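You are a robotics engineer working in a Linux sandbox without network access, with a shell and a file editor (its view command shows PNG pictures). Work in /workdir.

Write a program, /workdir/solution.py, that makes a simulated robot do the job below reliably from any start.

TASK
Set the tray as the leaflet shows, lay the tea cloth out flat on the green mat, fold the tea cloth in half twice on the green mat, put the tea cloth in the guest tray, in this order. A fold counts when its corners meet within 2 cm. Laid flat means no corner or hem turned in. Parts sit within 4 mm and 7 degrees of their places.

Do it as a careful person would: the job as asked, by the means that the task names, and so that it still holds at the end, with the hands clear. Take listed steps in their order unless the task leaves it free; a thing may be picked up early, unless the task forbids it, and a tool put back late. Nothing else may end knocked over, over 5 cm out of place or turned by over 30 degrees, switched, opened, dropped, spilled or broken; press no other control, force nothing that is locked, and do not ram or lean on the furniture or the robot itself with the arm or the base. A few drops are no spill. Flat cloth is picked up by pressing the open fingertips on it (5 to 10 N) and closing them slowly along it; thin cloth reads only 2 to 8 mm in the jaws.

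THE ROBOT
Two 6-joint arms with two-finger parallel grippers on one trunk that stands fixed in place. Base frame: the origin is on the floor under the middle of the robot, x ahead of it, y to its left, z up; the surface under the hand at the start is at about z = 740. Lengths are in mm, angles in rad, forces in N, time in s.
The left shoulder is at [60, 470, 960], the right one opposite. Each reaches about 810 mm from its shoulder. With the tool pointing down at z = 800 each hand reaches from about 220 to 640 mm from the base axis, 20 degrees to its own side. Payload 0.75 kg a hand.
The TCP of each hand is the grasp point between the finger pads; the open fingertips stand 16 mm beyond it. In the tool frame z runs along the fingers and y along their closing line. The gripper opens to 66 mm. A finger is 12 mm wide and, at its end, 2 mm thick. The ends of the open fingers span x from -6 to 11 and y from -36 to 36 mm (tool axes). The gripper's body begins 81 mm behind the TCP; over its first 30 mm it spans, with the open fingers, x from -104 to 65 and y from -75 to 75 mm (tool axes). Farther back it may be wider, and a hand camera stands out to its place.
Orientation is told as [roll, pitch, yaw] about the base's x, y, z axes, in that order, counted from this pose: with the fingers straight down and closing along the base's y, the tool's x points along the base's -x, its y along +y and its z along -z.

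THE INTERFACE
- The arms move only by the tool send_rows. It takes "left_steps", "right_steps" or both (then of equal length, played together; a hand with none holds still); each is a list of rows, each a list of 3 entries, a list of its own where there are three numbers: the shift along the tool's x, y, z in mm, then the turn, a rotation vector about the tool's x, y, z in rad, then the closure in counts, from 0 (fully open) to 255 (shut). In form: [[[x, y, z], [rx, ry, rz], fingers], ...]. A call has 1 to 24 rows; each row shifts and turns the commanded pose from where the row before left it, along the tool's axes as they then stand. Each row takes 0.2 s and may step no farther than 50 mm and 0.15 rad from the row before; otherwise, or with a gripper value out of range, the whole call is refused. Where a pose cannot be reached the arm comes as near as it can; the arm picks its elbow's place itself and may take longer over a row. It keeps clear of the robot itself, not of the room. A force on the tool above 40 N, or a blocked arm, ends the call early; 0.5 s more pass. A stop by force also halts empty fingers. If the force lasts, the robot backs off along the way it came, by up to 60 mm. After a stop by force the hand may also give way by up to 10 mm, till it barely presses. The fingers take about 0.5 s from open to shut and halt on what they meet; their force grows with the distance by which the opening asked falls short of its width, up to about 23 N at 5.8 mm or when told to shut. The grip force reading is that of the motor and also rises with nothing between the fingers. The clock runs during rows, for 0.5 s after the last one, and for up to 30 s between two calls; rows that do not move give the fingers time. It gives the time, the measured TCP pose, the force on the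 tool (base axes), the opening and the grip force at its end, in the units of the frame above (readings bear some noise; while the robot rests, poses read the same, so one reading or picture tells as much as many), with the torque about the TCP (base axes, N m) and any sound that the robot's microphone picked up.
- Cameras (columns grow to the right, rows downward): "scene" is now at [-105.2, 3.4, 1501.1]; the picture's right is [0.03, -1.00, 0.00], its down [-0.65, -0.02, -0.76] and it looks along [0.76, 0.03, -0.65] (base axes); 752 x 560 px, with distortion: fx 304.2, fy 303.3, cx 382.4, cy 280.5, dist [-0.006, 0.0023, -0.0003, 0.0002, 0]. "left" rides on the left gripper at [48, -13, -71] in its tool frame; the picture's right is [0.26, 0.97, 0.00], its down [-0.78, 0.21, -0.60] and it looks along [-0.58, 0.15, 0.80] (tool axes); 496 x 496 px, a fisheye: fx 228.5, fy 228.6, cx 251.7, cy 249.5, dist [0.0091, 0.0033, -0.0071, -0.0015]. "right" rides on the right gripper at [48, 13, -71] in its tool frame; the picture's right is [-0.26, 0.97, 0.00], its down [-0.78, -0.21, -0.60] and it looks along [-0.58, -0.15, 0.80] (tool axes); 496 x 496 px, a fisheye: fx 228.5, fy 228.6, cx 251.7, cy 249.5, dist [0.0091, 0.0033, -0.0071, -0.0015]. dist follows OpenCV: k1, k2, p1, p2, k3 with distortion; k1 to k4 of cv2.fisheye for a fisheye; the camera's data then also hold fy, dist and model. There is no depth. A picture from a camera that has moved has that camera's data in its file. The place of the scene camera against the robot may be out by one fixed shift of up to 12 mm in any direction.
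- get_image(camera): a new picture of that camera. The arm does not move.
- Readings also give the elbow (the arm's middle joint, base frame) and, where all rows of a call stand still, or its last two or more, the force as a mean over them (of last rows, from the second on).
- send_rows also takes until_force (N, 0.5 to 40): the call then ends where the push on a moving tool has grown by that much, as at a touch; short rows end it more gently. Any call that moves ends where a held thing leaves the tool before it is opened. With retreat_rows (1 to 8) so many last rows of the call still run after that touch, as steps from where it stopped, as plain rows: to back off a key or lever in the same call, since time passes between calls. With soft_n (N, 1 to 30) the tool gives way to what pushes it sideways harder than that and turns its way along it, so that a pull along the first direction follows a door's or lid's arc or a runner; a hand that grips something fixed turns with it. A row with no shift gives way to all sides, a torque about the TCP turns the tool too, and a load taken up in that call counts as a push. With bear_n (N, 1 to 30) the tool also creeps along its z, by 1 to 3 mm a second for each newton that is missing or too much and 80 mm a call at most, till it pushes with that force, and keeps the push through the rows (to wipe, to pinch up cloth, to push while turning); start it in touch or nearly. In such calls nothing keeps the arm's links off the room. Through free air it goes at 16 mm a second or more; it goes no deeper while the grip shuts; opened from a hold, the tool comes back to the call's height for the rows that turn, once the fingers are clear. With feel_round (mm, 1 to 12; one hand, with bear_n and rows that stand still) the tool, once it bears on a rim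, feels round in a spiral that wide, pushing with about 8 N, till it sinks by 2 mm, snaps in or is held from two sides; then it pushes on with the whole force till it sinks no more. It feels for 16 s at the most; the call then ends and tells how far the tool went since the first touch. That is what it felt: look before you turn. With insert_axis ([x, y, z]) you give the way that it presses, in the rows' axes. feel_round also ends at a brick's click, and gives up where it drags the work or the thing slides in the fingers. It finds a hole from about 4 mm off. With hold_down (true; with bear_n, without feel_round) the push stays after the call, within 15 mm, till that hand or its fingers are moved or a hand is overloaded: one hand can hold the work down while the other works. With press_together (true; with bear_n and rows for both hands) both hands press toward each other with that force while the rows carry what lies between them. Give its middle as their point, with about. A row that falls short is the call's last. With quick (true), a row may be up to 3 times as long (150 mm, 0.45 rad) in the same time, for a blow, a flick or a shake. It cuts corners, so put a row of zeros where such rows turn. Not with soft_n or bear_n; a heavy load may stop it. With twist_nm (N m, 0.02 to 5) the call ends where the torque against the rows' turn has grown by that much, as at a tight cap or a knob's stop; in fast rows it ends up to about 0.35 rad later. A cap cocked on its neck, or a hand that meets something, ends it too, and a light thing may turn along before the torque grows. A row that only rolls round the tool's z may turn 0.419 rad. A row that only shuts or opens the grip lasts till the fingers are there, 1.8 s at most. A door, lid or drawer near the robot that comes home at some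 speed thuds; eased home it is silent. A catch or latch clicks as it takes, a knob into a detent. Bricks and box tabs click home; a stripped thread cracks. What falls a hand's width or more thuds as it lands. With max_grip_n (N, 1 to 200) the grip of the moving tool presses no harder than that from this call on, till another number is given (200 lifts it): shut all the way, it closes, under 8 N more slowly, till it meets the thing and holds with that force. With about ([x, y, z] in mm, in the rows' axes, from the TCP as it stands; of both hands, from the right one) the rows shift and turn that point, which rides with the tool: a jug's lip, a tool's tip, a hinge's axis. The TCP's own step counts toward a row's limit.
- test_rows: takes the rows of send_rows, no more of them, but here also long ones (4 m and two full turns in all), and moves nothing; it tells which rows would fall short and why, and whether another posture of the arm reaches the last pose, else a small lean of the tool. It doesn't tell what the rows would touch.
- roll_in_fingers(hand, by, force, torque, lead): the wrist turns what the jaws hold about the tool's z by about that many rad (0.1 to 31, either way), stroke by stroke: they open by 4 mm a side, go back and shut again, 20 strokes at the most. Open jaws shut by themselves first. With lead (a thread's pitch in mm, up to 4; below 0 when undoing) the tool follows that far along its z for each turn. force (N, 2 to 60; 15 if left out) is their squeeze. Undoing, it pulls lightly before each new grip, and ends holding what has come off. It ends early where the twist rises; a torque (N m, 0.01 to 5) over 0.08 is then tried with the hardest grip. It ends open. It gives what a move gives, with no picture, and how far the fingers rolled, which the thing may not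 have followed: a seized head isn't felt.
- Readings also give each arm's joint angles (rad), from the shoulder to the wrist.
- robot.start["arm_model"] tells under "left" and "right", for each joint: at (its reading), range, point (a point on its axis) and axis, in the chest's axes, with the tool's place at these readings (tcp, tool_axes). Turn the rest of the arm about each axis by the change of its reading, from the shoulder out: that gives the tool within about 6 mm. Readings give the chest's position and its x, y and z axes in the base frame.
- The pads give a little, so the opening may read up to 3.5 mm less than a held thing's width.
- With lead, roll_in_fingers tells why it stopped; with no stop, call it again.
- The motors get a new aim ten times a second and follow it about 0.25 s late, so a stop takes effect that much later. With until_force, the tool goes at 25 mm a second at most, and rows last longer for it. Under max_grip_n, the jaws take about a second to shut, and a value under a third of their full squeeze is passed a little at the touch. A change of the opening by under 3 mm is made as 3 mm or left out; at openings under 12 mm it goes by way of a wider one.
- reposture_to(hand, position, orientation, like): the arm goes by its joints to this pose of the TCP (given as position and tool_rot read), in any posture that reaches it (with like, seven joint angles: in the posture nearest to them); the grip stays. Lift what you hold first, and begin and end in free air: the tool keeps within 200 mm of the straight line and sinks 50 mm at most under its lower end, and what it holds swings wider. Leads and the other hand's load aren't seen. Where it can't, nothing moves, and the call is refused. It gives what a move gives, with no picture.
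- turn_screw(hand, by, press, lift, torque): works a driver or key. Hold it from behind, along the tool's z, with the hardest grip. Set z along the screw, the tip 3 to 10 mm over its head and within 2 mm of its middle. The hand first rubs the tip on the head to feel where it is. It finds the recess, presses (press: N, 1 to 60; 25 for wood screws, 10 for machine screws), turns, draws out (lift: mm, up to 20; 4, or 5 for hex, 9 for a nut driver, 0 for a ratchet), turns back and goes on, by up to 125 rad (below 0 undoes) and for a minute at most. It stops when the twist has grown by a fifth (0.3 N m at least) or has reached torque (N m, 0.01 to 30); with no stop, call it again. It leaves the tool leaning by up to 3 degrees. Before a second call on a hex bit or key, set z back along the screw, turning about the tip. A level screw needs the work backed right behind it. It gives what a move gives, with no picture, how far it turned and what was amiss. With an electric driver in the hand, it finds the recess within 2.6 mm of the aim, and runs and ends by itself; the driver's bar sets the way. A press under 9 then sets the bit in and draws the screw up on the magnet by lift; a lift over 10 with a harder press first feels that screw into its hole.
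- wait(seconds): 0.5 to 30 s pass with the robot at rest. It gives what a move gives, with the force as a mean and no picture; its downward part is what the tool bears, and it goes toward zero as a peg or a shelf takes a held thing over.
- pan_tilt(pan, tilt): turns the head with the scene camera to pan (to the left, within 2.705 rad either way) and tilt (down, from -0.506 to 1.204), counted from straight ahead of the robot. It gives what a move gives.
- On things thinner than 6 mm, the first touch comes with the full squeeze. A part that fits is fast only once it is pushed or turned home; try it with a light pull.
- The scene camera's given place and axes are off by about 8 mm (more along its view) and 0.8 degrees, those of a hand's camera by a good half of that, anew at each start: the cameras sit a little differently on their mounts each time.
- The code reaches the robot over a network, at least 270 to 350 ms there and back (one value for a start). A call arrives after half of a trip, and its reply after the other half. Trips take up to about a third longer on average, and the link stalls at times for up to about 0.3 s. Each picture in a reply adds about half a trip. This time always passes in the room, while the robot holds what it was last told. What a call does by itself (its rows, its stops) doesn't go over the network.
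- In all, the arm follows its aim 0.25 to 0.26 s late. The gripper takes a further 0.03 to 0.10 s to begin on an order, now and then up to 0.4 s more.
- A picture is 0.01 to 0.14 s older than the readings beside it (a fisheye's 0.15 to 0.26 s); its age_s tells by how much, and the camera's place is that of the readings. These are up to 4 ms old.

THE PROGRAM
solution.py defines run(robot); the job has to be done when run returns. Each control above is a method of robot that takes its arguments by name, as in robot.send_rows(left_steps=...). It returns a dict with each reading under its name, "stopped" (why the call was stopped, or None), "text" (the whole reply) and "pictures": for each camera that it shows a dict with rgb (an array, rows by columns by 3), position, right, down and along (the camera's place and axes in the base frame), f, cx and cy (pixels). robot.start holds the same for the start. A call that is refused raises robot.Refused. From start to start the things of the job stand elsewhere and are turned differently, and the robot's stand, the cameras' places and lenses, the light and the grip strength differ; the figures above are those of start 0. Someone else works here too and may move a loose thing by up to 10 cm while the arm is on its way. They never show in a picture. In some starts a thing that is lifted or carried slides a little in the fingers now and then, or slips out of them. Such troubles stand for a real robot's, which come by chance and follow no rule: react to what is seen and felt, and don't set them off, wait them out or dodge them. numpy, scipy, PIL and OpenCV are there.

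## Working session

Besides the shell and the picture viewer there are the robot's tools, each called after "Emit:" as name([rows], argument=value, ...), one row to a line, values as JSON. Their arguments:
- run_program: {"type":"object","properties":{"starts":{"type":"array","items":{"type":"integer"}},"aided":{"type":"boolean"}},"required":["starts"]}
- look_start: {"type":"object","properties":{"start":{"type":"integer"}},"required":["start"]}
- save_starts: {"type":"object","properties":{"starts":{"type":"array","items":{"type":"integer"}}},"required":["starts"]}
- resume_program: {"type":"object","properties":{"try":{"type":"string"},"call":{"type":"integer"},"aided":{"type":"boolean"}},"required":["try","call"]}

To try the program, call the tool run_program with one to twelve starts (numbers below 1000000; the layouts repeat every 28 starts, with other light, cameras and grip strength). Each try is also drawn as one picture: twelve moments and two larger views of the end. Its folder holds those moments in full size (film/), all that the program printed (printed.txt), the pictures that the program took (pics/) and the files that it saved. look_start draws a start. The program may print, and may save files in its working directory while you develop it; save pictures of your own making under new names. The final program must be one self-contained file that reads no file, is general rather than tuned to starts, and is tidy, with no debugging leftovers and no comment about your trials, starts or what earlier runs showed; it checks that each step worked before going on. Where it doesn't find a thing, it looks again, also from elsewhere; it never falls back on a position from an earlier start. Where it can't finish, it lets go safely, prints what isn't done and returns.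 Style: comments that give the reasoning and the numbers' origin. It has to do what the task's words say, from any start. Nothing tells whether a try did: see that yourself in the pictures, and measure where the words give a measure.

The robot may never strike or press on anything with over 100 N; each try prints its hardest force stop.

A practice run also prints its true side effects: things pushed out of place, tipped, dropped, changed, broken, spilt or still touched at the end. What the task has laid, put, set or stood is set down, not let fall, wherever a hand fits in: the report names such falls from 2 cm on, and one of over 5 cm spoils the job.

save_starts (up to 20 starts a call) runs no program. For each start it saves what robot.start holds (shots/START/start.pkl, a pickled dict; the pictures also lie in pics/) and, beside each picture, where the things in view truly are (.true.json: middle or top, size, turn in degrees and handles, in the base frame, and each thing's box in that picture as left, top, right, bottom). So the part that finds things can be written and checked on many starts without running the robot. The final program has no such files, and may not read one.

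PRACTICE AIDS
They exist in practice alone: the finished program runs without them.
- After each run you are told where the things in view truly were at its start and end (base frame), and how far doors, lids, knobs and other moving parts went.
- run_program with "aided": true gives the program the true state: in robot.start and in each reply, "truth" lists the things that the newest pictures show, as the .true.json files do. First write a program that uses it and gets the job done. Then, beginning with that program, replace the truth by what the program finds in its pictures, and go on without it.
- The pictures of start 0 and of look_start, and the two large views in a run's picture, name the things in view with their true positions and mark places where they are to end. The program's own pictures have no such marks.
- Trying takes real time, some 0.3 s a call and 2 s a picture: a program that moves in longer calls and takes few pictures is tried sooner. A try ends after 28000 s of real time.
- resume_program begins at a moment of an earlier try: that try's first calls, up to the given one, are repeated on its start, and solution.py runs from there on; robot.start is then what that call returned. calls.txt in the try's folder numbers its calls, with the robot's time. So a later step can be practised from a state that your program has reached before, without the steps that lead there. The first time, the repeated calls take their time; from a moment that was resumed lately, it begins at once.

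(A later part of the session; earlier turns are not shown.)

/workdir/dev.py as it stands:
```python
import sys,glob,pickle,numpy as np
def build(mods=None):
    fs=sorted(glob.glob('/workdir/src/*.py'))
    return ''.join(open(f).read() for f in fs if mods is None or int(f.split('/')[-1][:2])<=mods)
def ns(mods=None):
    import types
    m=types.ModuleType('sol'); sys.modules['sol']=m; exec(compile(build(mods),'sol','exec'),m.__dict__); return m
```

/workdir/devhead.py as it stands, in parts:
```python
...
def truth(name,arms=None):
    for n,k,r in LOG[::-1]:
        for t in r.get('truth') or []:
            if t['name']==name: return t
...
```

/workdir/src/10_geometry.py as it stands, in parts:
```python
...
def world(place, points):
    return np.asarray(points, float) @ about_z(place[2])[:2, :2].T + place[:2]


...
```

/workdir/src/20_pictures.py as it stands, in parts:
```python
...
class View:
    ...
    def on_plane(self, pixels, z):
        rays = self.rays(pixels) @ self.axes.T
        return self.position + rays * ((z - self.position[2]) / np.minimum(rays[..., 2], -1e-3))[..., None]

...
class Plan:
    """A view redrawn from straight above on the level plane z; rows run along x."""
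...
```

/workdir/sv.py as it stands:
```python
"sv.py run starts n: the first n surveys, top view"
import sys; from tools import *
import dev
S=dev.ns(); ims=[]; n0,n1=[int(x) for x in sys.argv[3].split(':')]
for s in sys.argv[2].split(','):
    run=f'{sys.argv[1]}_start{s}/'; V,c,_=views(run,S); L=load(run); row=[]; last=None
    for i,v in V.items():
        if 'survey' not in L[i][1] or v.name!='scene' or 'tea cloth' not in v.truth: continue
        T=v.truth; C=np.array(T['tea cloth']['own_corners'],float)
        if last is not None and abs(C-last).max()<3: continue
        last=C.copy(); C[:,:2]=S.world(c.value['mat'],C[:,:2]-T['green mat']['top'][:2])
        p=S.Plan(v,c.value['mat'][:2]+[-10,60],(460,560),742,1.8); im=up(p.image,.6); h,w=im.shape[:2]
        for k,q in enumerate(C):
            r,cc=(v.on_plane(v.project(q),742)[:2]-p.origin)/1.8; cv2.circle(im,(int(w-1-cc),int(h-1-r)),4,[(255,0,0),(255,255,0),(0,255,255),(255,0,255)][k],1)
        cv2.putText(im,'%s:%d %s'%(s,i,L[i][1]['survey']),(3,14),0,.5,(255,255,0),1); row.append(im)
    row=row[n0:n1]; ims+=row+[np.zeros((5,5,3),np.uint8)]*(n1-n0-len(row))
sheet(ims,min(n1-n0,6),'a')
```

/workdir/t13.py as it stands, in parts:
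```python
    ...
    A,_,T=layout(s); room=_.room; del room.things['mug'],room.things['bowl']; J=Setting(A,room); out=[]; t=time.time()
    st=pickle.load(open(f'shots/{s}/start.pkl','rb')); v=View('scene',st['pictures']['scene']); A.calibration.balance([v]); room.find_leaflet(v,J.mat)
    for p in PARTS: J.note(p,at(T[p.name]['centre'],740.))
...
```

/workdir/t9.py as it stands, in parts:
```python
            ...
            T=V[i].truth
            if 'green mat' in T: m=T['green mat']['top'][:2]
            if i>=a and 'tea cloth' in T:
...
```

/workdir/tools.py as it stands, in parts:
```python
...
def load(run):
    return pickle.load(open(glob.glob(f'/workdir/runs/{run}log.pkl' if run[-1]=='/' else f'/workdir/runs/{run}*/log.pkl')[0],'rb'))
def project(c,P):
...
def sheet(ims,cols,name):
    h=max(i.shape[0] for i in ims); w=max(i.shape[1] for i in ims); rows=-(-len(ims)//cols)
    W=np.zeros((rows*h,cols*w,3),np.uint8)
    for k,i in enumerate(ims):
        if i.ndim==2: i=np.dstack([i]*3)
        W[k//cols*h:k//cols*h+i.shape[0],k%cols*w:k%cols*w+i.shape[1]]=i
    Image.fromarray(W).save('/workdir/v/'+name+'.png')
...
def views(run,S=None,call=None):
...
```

```bash
cd /workdir && python3 sm.py 084 43,1,9,14,17,18,21 2>&1; cat > t14.py <<'EOF'
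import sys; from tools import *
import dev
S=dev.ns(); ims=[]
for spec in sys.argv[1:]:
    run,idx=spec.split(':'); run+='/'
    L=load(run); 
    for i in map(int,idx.split(',')):
        n,k,r=L[i]; c=r['pictures'][k['camera']]
        im=cv2.resize(c['rgb'][60:400,80:420],(480,480),interpolation=cv2.INTER_CUBIC); im=(255*(im/255.)**.7).astype(np.uint8).copy(); cv2.putText(im,'%s %d'%(run,i),(3,14),0,.5,(255,255,0),1); ims.append(im)
sheet(ims,4,'a')
EOF
python3 t14.py 084_start28:33,57,72,82 084_start39:33,66,79,90 2>&1
```

```text
084_start1 .32 .32 B .55 HTT .83/L7.1 s .88/L4.9 s .93/L3.2 s .96/L1.8 s .97/L1.7 s .97/L1.6 s .97/L1.5 HTT .92/L3.1 s .98/L0.8 F1 .52[8,38]@173 !!if J.arms.reply['time']>globals().get('LIMIT',1e9): raise TimeoutError !!TimeoutError real 806.00
084_start9 .33 .33 B .60 HTT .68 HTT .62 HTT .59 HTT .54 HTF .48 !!if J.arms.reply['time']>globals().get('LIMIT',1e9): raise TimeoutError !!TimeoutError real 1230.74
084_start14 .32 .32 B .55 HTT .83 HTT .83 HTT .97/L1.6 s 1.00/L0.3 F1 .51[16,18]@137 F2 .27[6,0,7,5,7,5]@173 !!if J.arms.reply['time']>globals().get('LIMIT',1e9): raise TimeoutError !!TimeoutError real 1061.16
084_start17 .32 .32 B .58 HTT .89 HTT .97/L1.5 s 1.00/L0.2 F1 .18[16,22]@119 no-strip .17[16,23]@121 D R(r of the tea cloth is not where it was@124) R(the tea cloth is not to be seen@128) R(the tea cloth is not to be seen@132) R(the tea cloth is not to be seen@136) R(the tea cloth is not to be seen@140) R(the tea cloth is not to be seen@144) R(the tea cloth is not to be seen@148) R(the tea cloth is not to be seen@152) R(the tea cloth is not to be seen@156) R(the tea cloth is not to be seen@160) R(the tea cloth is not to be seen@164) R(the tea cloth is not to be seen@168) R(the tea cloth is not to be seen@172) R(the tea cloth is not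 to be seen@176) R(the tea cloth is not to be seen@180) R(the tea cloth is not to be seen@184) !!raise Trouble("the tea cloth is not folded and in the tray") !!<run_path>.Trouble: the tea cloth is not folded and in the tray real 749.47
084_start18 .32 .32 B .59 HTT R(ht hand): the held thing left the tool@61) .57 HTT R( can't be lifted from where it is held@89) .55 HFT .53 HTT .85 HTT .86 HTT R( can't be lifted from where it is held@173) .64 !!if J.arms.reply['time']>globals().get('LIMIT',1e9): raise TimeoutError !!TimeoutError real 911.74
084_start21 .32 .32 B .46 HTT .52 HTT R( can't be lifted from where it is held@86) .50 HTT .43 HTT .43 HTT .42 HFF .44 !!if J.arms.reply['time']>globals().get('LIMIT',1e9): raise TimeoutError !!TimeoutError real 1239.39
084_start43 .32 .32 B .49 HTT .49 HFF .65 HTT .88/L5.2 s .94/L3.2 s .95/L2.5 s .99/L0.9 F1 .50[20,41]@167 !!if J.arms.reply['time']>globals().get('LIMIT',1e9): raise TimeoutError !!TimeoutError real 934.72
```

View /workdir/v/a.png

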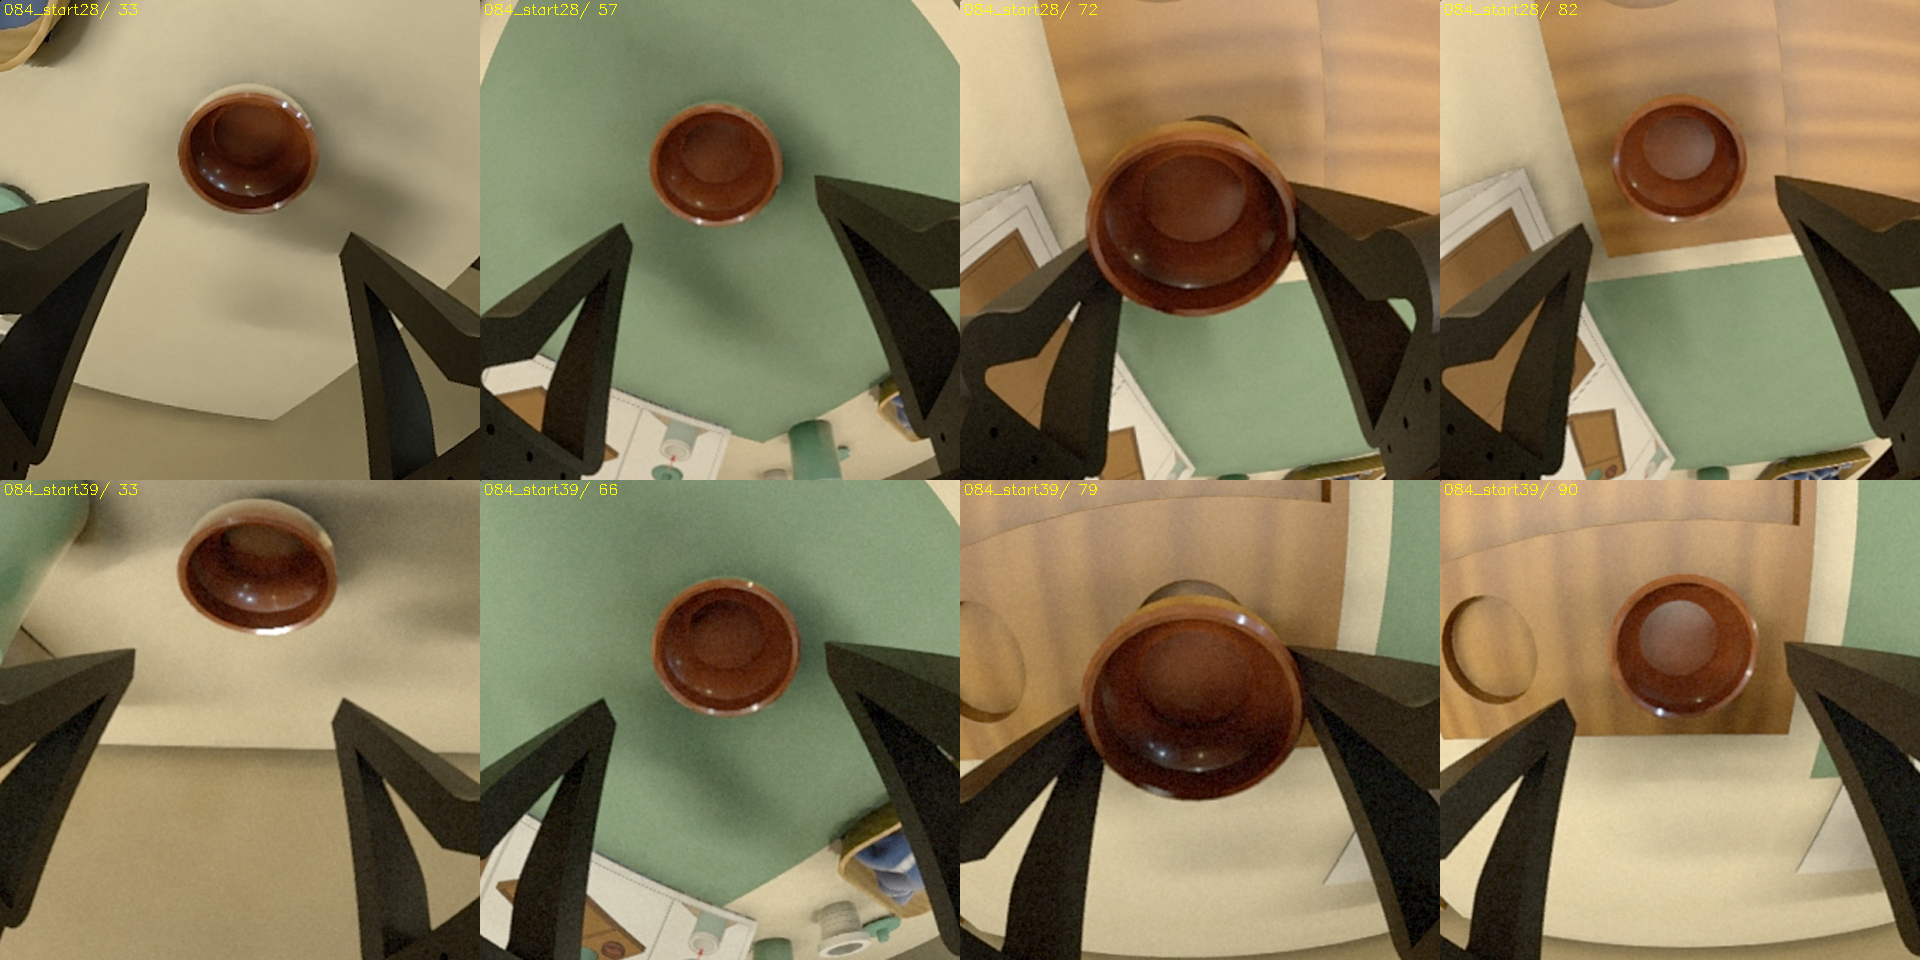

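```bash
cd /workdir && python3 sv.py 084 9,18,21,43 1:7 2>&1; cat tr.py
```

```text
"tr.py run [offset]: true corners in every reply that has them"
import sys; from tools import *
L=load(sys.argv[1]); o=int(sys.argv[2]) if len(sys.argv)>2 else 0; last=None
for i,(n,k,r) in enumerate(L):
    for t in r.get('truth') or []:
        if t['name']=='tea cloth' and t['own_corners']!=last:
            last=t['own_corners']; c=np.array(last); print(i+o,n,(k or {}).get('camera',''),c.astype(int).tolist(),[int(np.linalg.norm((c[a]-c[b])[:2])) for a,b in ((0,1),(3,2),(0,3),(1,2))])
```

View /workdir/v/a.png

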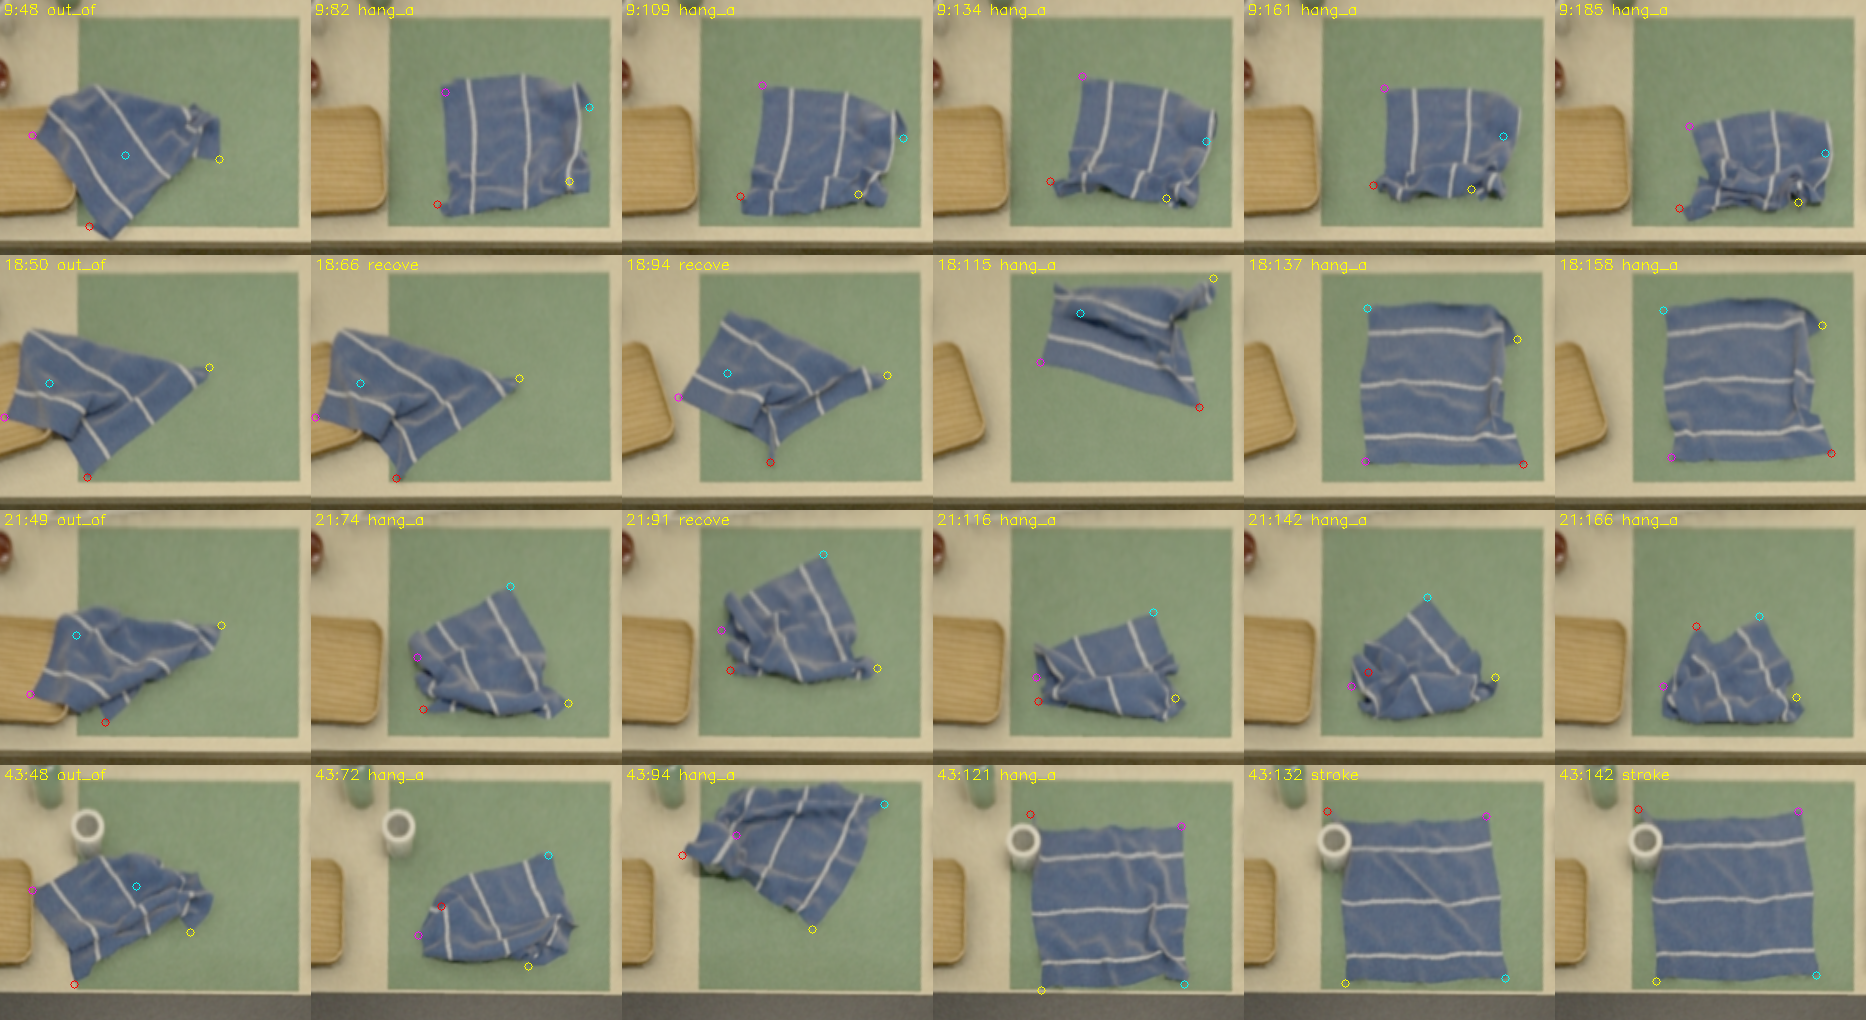

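```bash
cd /workdir && cat > t15.py <<'EOF'
"t15.py run starts: basket close-up, plan view with true corners"
import sys; from tools import *
import dev
S=dev.ns(); ims=[]
for s in sys.argv[2].split(','):
    run=f'{sys.argv[1]}_start{s}/'; V,c,_=views(run,S); L=load(run)
    i=[i for i,v in V.items() if i>29 and v.name=='left'][0]; v=V[i]; T=v.truth; m=[w.truth['green mat']['top'] for w in V.values() if 'green mat' in w.truth][0]
    C=np.array(T['tea cloth']['own_corners'],float); C[:,:2]=S.world(c.value['mat'],C[:,:2]-m[:2])
    p=S.Plan(v,C.mean(0)[:2],(270,270),752,.43); im=up(p.image,.6); h,w=im.shape[:2]
    for k,q in enumerate(C):
        r,cc=(v.on_plane(v.project(q),752)[:2]-p.origin)/.43; cv2.circle(im,(int(w-1-cc),int(h-1-r)),6,[(255,0,0),(255,255,0),(0,255,255),(255,0,255)][k],2)
    cv2.putText(im,'%s:%d'%(s,i),(3,14),0,.5,(255,255,0),1); ims.append(im)
sheet(ims,3,'a')
EOF
python3 t15.py 084 9,14,21 2>&1; grep -h "" runs/084_start9/out.txt | grep -v SNAP | cut -c1-220 | head -24
```

```text
[28] layout 9 t 41.30
[30] SURVEY in t 49 area 0.27 box 163 183 0.33 791.00 [[295, 403, 750], [313, 234, 749], [448, 244, 745], [450, 422, 745]] [170, 178, 156, 135, 221, 233]
[32] SURVEY in t 51 area 0.27 box 163 183 0.33 791.00 [[295, 403, 750], [313, 234, 749], [448, 244, 745], [450, 422, 745]] [170, 178, 156, 135, 221, 233]
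[32] > out_of_basket
[38] press ('l', 'x 0.3 y -0.2 z 1.5 roll 0.2 tilt 0 F 8 up 0')
[41] pinched [2.6]
[44] press ('l', 'x -5.4 y 0.5 z 4.0 roll 0.1 tilt 18 F 4 up -2')
[48] SURVEY out_of_basket t 99 area 0.59 box 264 301 0.60 774.00 [[271, 205, 744], [395, -27, 742], [402, 141, 742], [434, 308, 745]] [263, 170, 193, 168, 146, 337]
[48] > hang_and_lay True True {'left': [247.0, 164.0], 'right': [392.0, -33.0]}
[59] pinched [2.2, 0.0]
[68] pinched [8.3]
[70] STOP stopped in row 2 (left hand): the force on the tool changed by as much as was asked; the commanded pose now li
[82] SURVEY hang_and_lay t 179 area 0.64 box 257 273 0.68 778.00 [[313, 139, 741], [357, -98, 741], [492, -134, 741], [516, 127, 741]] [241, 262, 203, 140, 326, 276]
[82] > hang_and_lay True True {'left': [306.0, 132.0], 'right': [332.0, -138.0]}
[92] STOP stopped in row 8 (right hand): the held thing left the tool; the commanded pose is now the measured one
[95] pinched [2.9, 3.8]
[97] STOP stopped in row 3 (left hand): the force on the tool changed by as much as was asked; the commanded pose now li
[109] SURVEY hang_and_lay t 245 area 0.58 box 250 269 0.62 774.00 [[327, 154, 741], [333, -60, 741], [435, -139, 741], [529, 116, 741]] [214, 272, 206, 129, 312, 263]
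[109] > hang_and_lay True True {'left': [301.0, 148.0], 'right': [311.0, -107.0]}
[119] pinched [2.6, 3.8]
[121] STOP stopped in row 3 (right hand): the force on the tool changed by as much as was asked; the commanded pose now l
[134] SURVEY hang_and_lay t 308 area 0.54 box 220 274 0.59 776.00 [[352, 155, 745], [327, -53, 741], [429, -124, 741], [545, 100, 741]] [209, 252, 201, 124, 289, 266]
[134] > hang_and_lay True True {'left': [354.0, 148.0], 'right': [312.0, -110.0]}
[143] STOP stopped in row 8 (right hand): the held thing left the tool; the commanded pose is now the measured one
```

View /workdir/v/a.png

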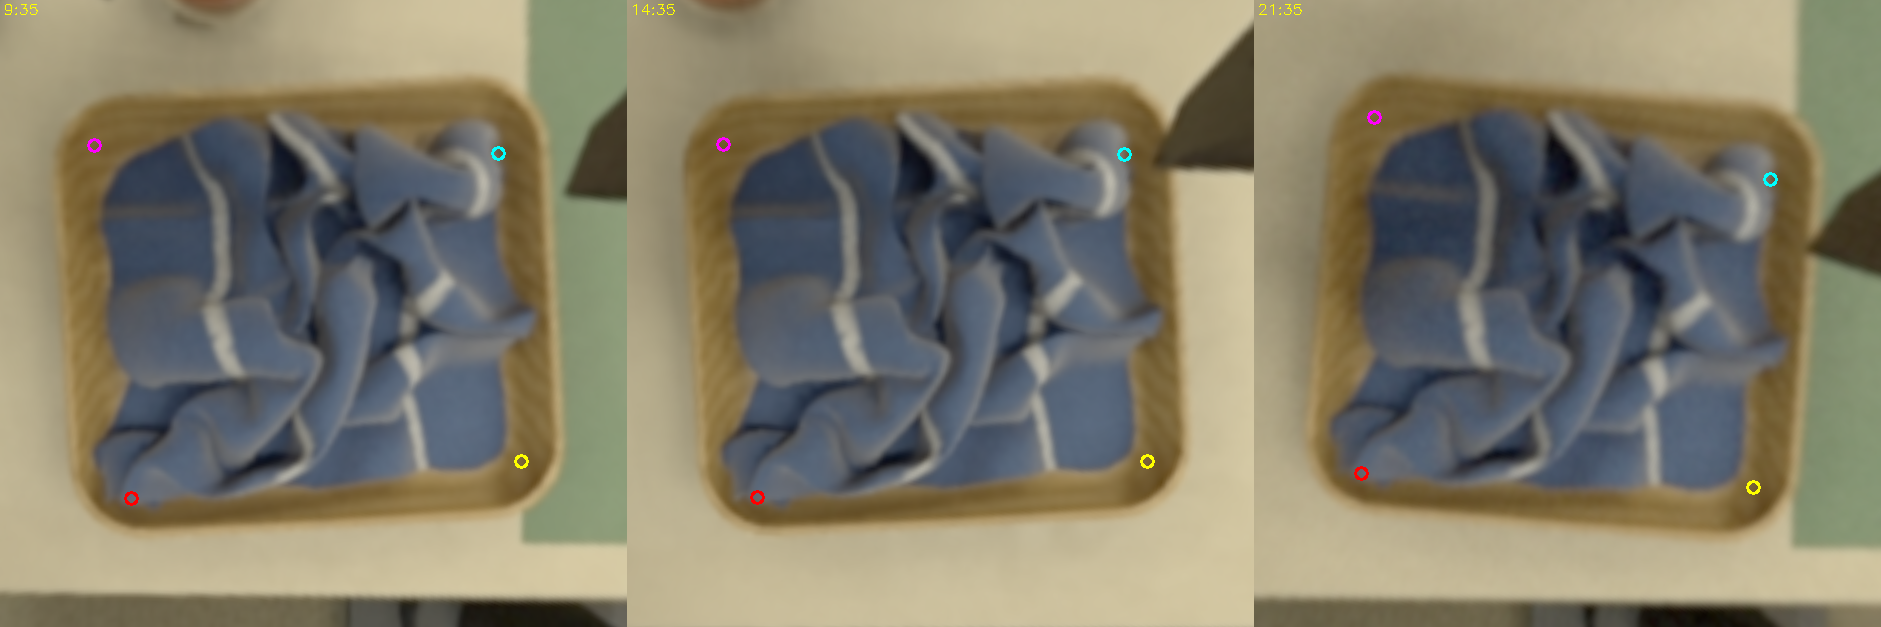

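```bash
cd /workdir && python3 sv.py 084 1,14,17 1:7 2>&1; cp v/a.png v/b.png; python3 sm.py 083 2>&1 | cut -c1-330; for s in 1 14 17 43; do grep -h -A12 "> first_fold" runs/084_start$s/out.txt | grep -v SNAP | cut -c1-250 | head -8; done
```

```text
083_start1 .32 .32 B .42 D .43 HTT .48 HTF .32 HTF R(r of the tea cloth is not where it was@117) .32 HTF R(r of the tea cloth is not where it was@127) .32 HTF R(r of the tea cloth is not where it was@137) .32 HTF R(r of the tea cloth is not where it was@147) .32 HTF .35 HTF .33 HTT .32 HTT R(r of the tea cloth is not where it wa
083_start2 .32 .32 B .40 D .44 HTT .58 HTF R( can't reach where the cloth has to go@111) .35 HTF R( can't reach where the cloth has to go@131) .30 HTF .37 HTF .40 HTT .41 HTF .28 D .27 D .30 D .23 !!if J.arms.reply['time']>globals().get('LIMIT',1e9): raise TimeoutError !!TimeoutError real 1625.49
083_start8 .32 .32 B .47 D .55 HTT .92/L3.7 s .98/L1.2 s 1.00/L0.3 F1 .52[2,6]@121 s .52 F2 R(the hands would touch each other@160) .41 no-strip .41 HTF .37 !!if J.arms.reply['time']>globals().get('LIMIT',1e9): raise TimeoutError !!TimeoutError real 1098.88
083_start9 .33 .33 B .45 HFT R(r of the tea cloth is not where it was@68) .45 HFT R(r of the tea cloth is not where it was@105) .45 HFT R(r of the tea cloth is not where it was@139) .45 HFT R(r of the tea cloth is not where it was@172) .45 !!if J.arms.reply['time']>globals().get('LIMIT',1e9): raise TimeoutError !!TimeoutError re
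083_start14 .32 .32 B .40 HTF .40 HFT .80 HTF .65 HFT .76 HTT R(r of the tea cloth is not where it was@159) .76 HTT .84/L6.8 s .89/L5.0 s .90/L4.5 s .93/L3.2 s .90/L4.2 s .96/L2.4 s .94/L2.9 HTT .90 !!if J.arms.reply['time']>globals().get('LIMIT',1e9): raise TimeoutError !!TimeoutError real 1251.59
083_start16 .32 .32 B .43 D .50 HTF R( can't reach where the cloth has to go@96) .32 HTF R(r of the tea cloth is not where it was@108) .32 HTT .41 HFT .81 HFT .80 HFT .81 HTT .95 HTT .97 !!if J.arms.reply['time']>globals().get('LIMIT',1e9): raise TimeoutError !!TimeoutError real 1333.03
083_start17 .32 .32 B .44 HTT R(r of the tea cloth is not where it was@51) .44 HFT R(r of the tea cloth is not where it was@60) .44 HTT R(r of the tea cloth is not where it was@69) .44 HFT R(r of the tea cloth is not where it was@92) .44 HTT R(r of the tea cloth is not where it was@115) .44 HFT R(r of the tea cloth is not where 
083_start18 .32 .32 B .49 HTT .53 HTT R( can't be lifted from where it is held@82) .57 HTT .77 HTT .71 HFT .81 HTT .88/L5.0 s .97/L2.0 s .98/L1.4 s .99/L1.0 F1 .50[6,11]@214 no-strip .50[6,11]@216 HTT .39 HFT .43 HTF .44 !!if J.arms.reply['time']>globals().get('LIMIT',1e9): raise TimeoutError !!TimeoutError real 1427.72
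083_start21 .32 .32 B .47 HFT .48 HTT .71 HTT .80 HTF .49 HFT .72 HTT .88/L5.0 s .95/L2.0 s .97/L1.3 s .98/L1.1 s .97/L1.0 F1 .50[7,8]@219 F2 .28[6,127,43,151,158,38]@255 no-strip T .27[10,2,37,27,37,28] no-strip T .28[23,6,52,25,47,31] !!if J.arms.reply['time']>globals().get('LIMIT',1e9): raise TimeoutError !!TimeoutError real 
083_start22 .32 .32 B .44 HTT .57 HFT .90/L4.2 s .97/L1.4 s .97/L1.6 s .98/L1.2 s .98/L1.9 s .97/L1.6 HTT .92/L3.1 s .96/L1.3 s .98/L0.4 F1 .51[3,26]@191 F2 R(the strip's free end does not lie flat@241) .36 no-strip .36 HTF R(r of the tea cloth is not where it was@252) .36 HFT .32 !!if J.arms.reply['time']>globals().get('LIMIT',
Traceback (most recent call last):
  File "/workdir/sm.py", line 6, in <module>
    for l in open(d+'/out.txt'):
             ~~~~^^^^^^^^^^^^^^
FileNotFoundError: [Errno 2] No such file or directory: 'runs/083_start24/out.txt'
[157] > first_fold
[157] aim off [-7.4, -3.9]
[160] press ('l', 'x 1.3 y 2.8 z 1.6 roll 0.5 tilt 0 F 6 up -4') ('r', 'x -2.1 y -2.4 z 2.8 roll -0.4 tilt 0 F 9 up -2')
[163] pinched [2.4, 2.4]
[173] SURVEY first_fold t 409 area 0.49 box 163 314 0.52 755.00 [[483, 118, 743], [468, -178, 741], [469, -170, 746], [446, 127, 749]] [296, 298, 38, 8, 288, 306]
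[173] Traceback (most recent call last):
  File "solution.py", line 2336, in go
    try: f(Rec(robot))
[122] > first_fold
[122] aim off [-3.4, 0.2]
[124] press ('l', 'x 0.4 y 1.9 z 1.2 roll 0.5 tilt 0 F 7 up -2') ('r', 'x -1.5 y -2.9 z 1.4 roll -0.6 tilt 0 F 8 up -2')
[127] pinched [9.4, 1.9]
[137] SURVEY first_fold t 368 area 0.49 box 152 313 0.51 755.00 [[470, -194, 743], [470, -178, 747], [457, 119, 747], [469, 106, 741]] [16, 18, 300, 297, 313, 284]
[137] strip [397.2 -36.5   0. ] (array([147.1, 139.4]), array([300.7, 315.4]))
[137] > second_fold
[143] press ('l', 'x -3.2 y 0.1 z 2.5 roll 0.5 tilt 44 F 3 up -2')
[104] > first_fold
[104] aim off [-3.8, -1.5]
[106] press ('l', 'x -1.6 y 2.1 z 1.9 roll 0.7 tilt 0 F 8 up -2') ('r', 'x -1.1 y -2.1 z 2.4 roll -0.4 tilt 0 F 5 up -2')
[109] pinched [8.6, 1.9]
[119] SURVEY first_fold t 291 area 0.07 box 126 79 0.18 1005.00 [[370, 556, 741], [371, 572, 742], [222, 607, 883], [234, 588, 868]] [16, 22, 140, 153, 157, 138]
[119] strip None None
[121] SURVEY first_fold t 293 area 0.07 box 124 79 0.17 1005.00 [[370, 556, 741], [371, 572, 742], [225, 607, 882], [238, 588, 868]] [16, 23, 136, 150, 154, 134]
[121] > draw_out False
[149] > first_fold
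[149] aim off [-1.9, -9.6]
[154] press ('l', 'x -1.9 y -0.9 z 0.7 roll 0.6 tilt 0 F 9 up -2') ('r', 'x -0.8 y -0.8 z 1.0 roll -0.2 tilt 0 F 9 up 1')
[157] pinched [2.4, 2.7]
[167] SURVEY first_fold t 401 area 0.47 box 161 304 0.50 805.00 [[430, 25, 805], [450, 25, 780], [451, -232, 747], [485, -209, 742]] [20, 41, 240, 257, 258, 237]
[167] Traceback (most recent call last):
  File "solution.py", line 2336, in go
    try: f(Rec(robot))
```

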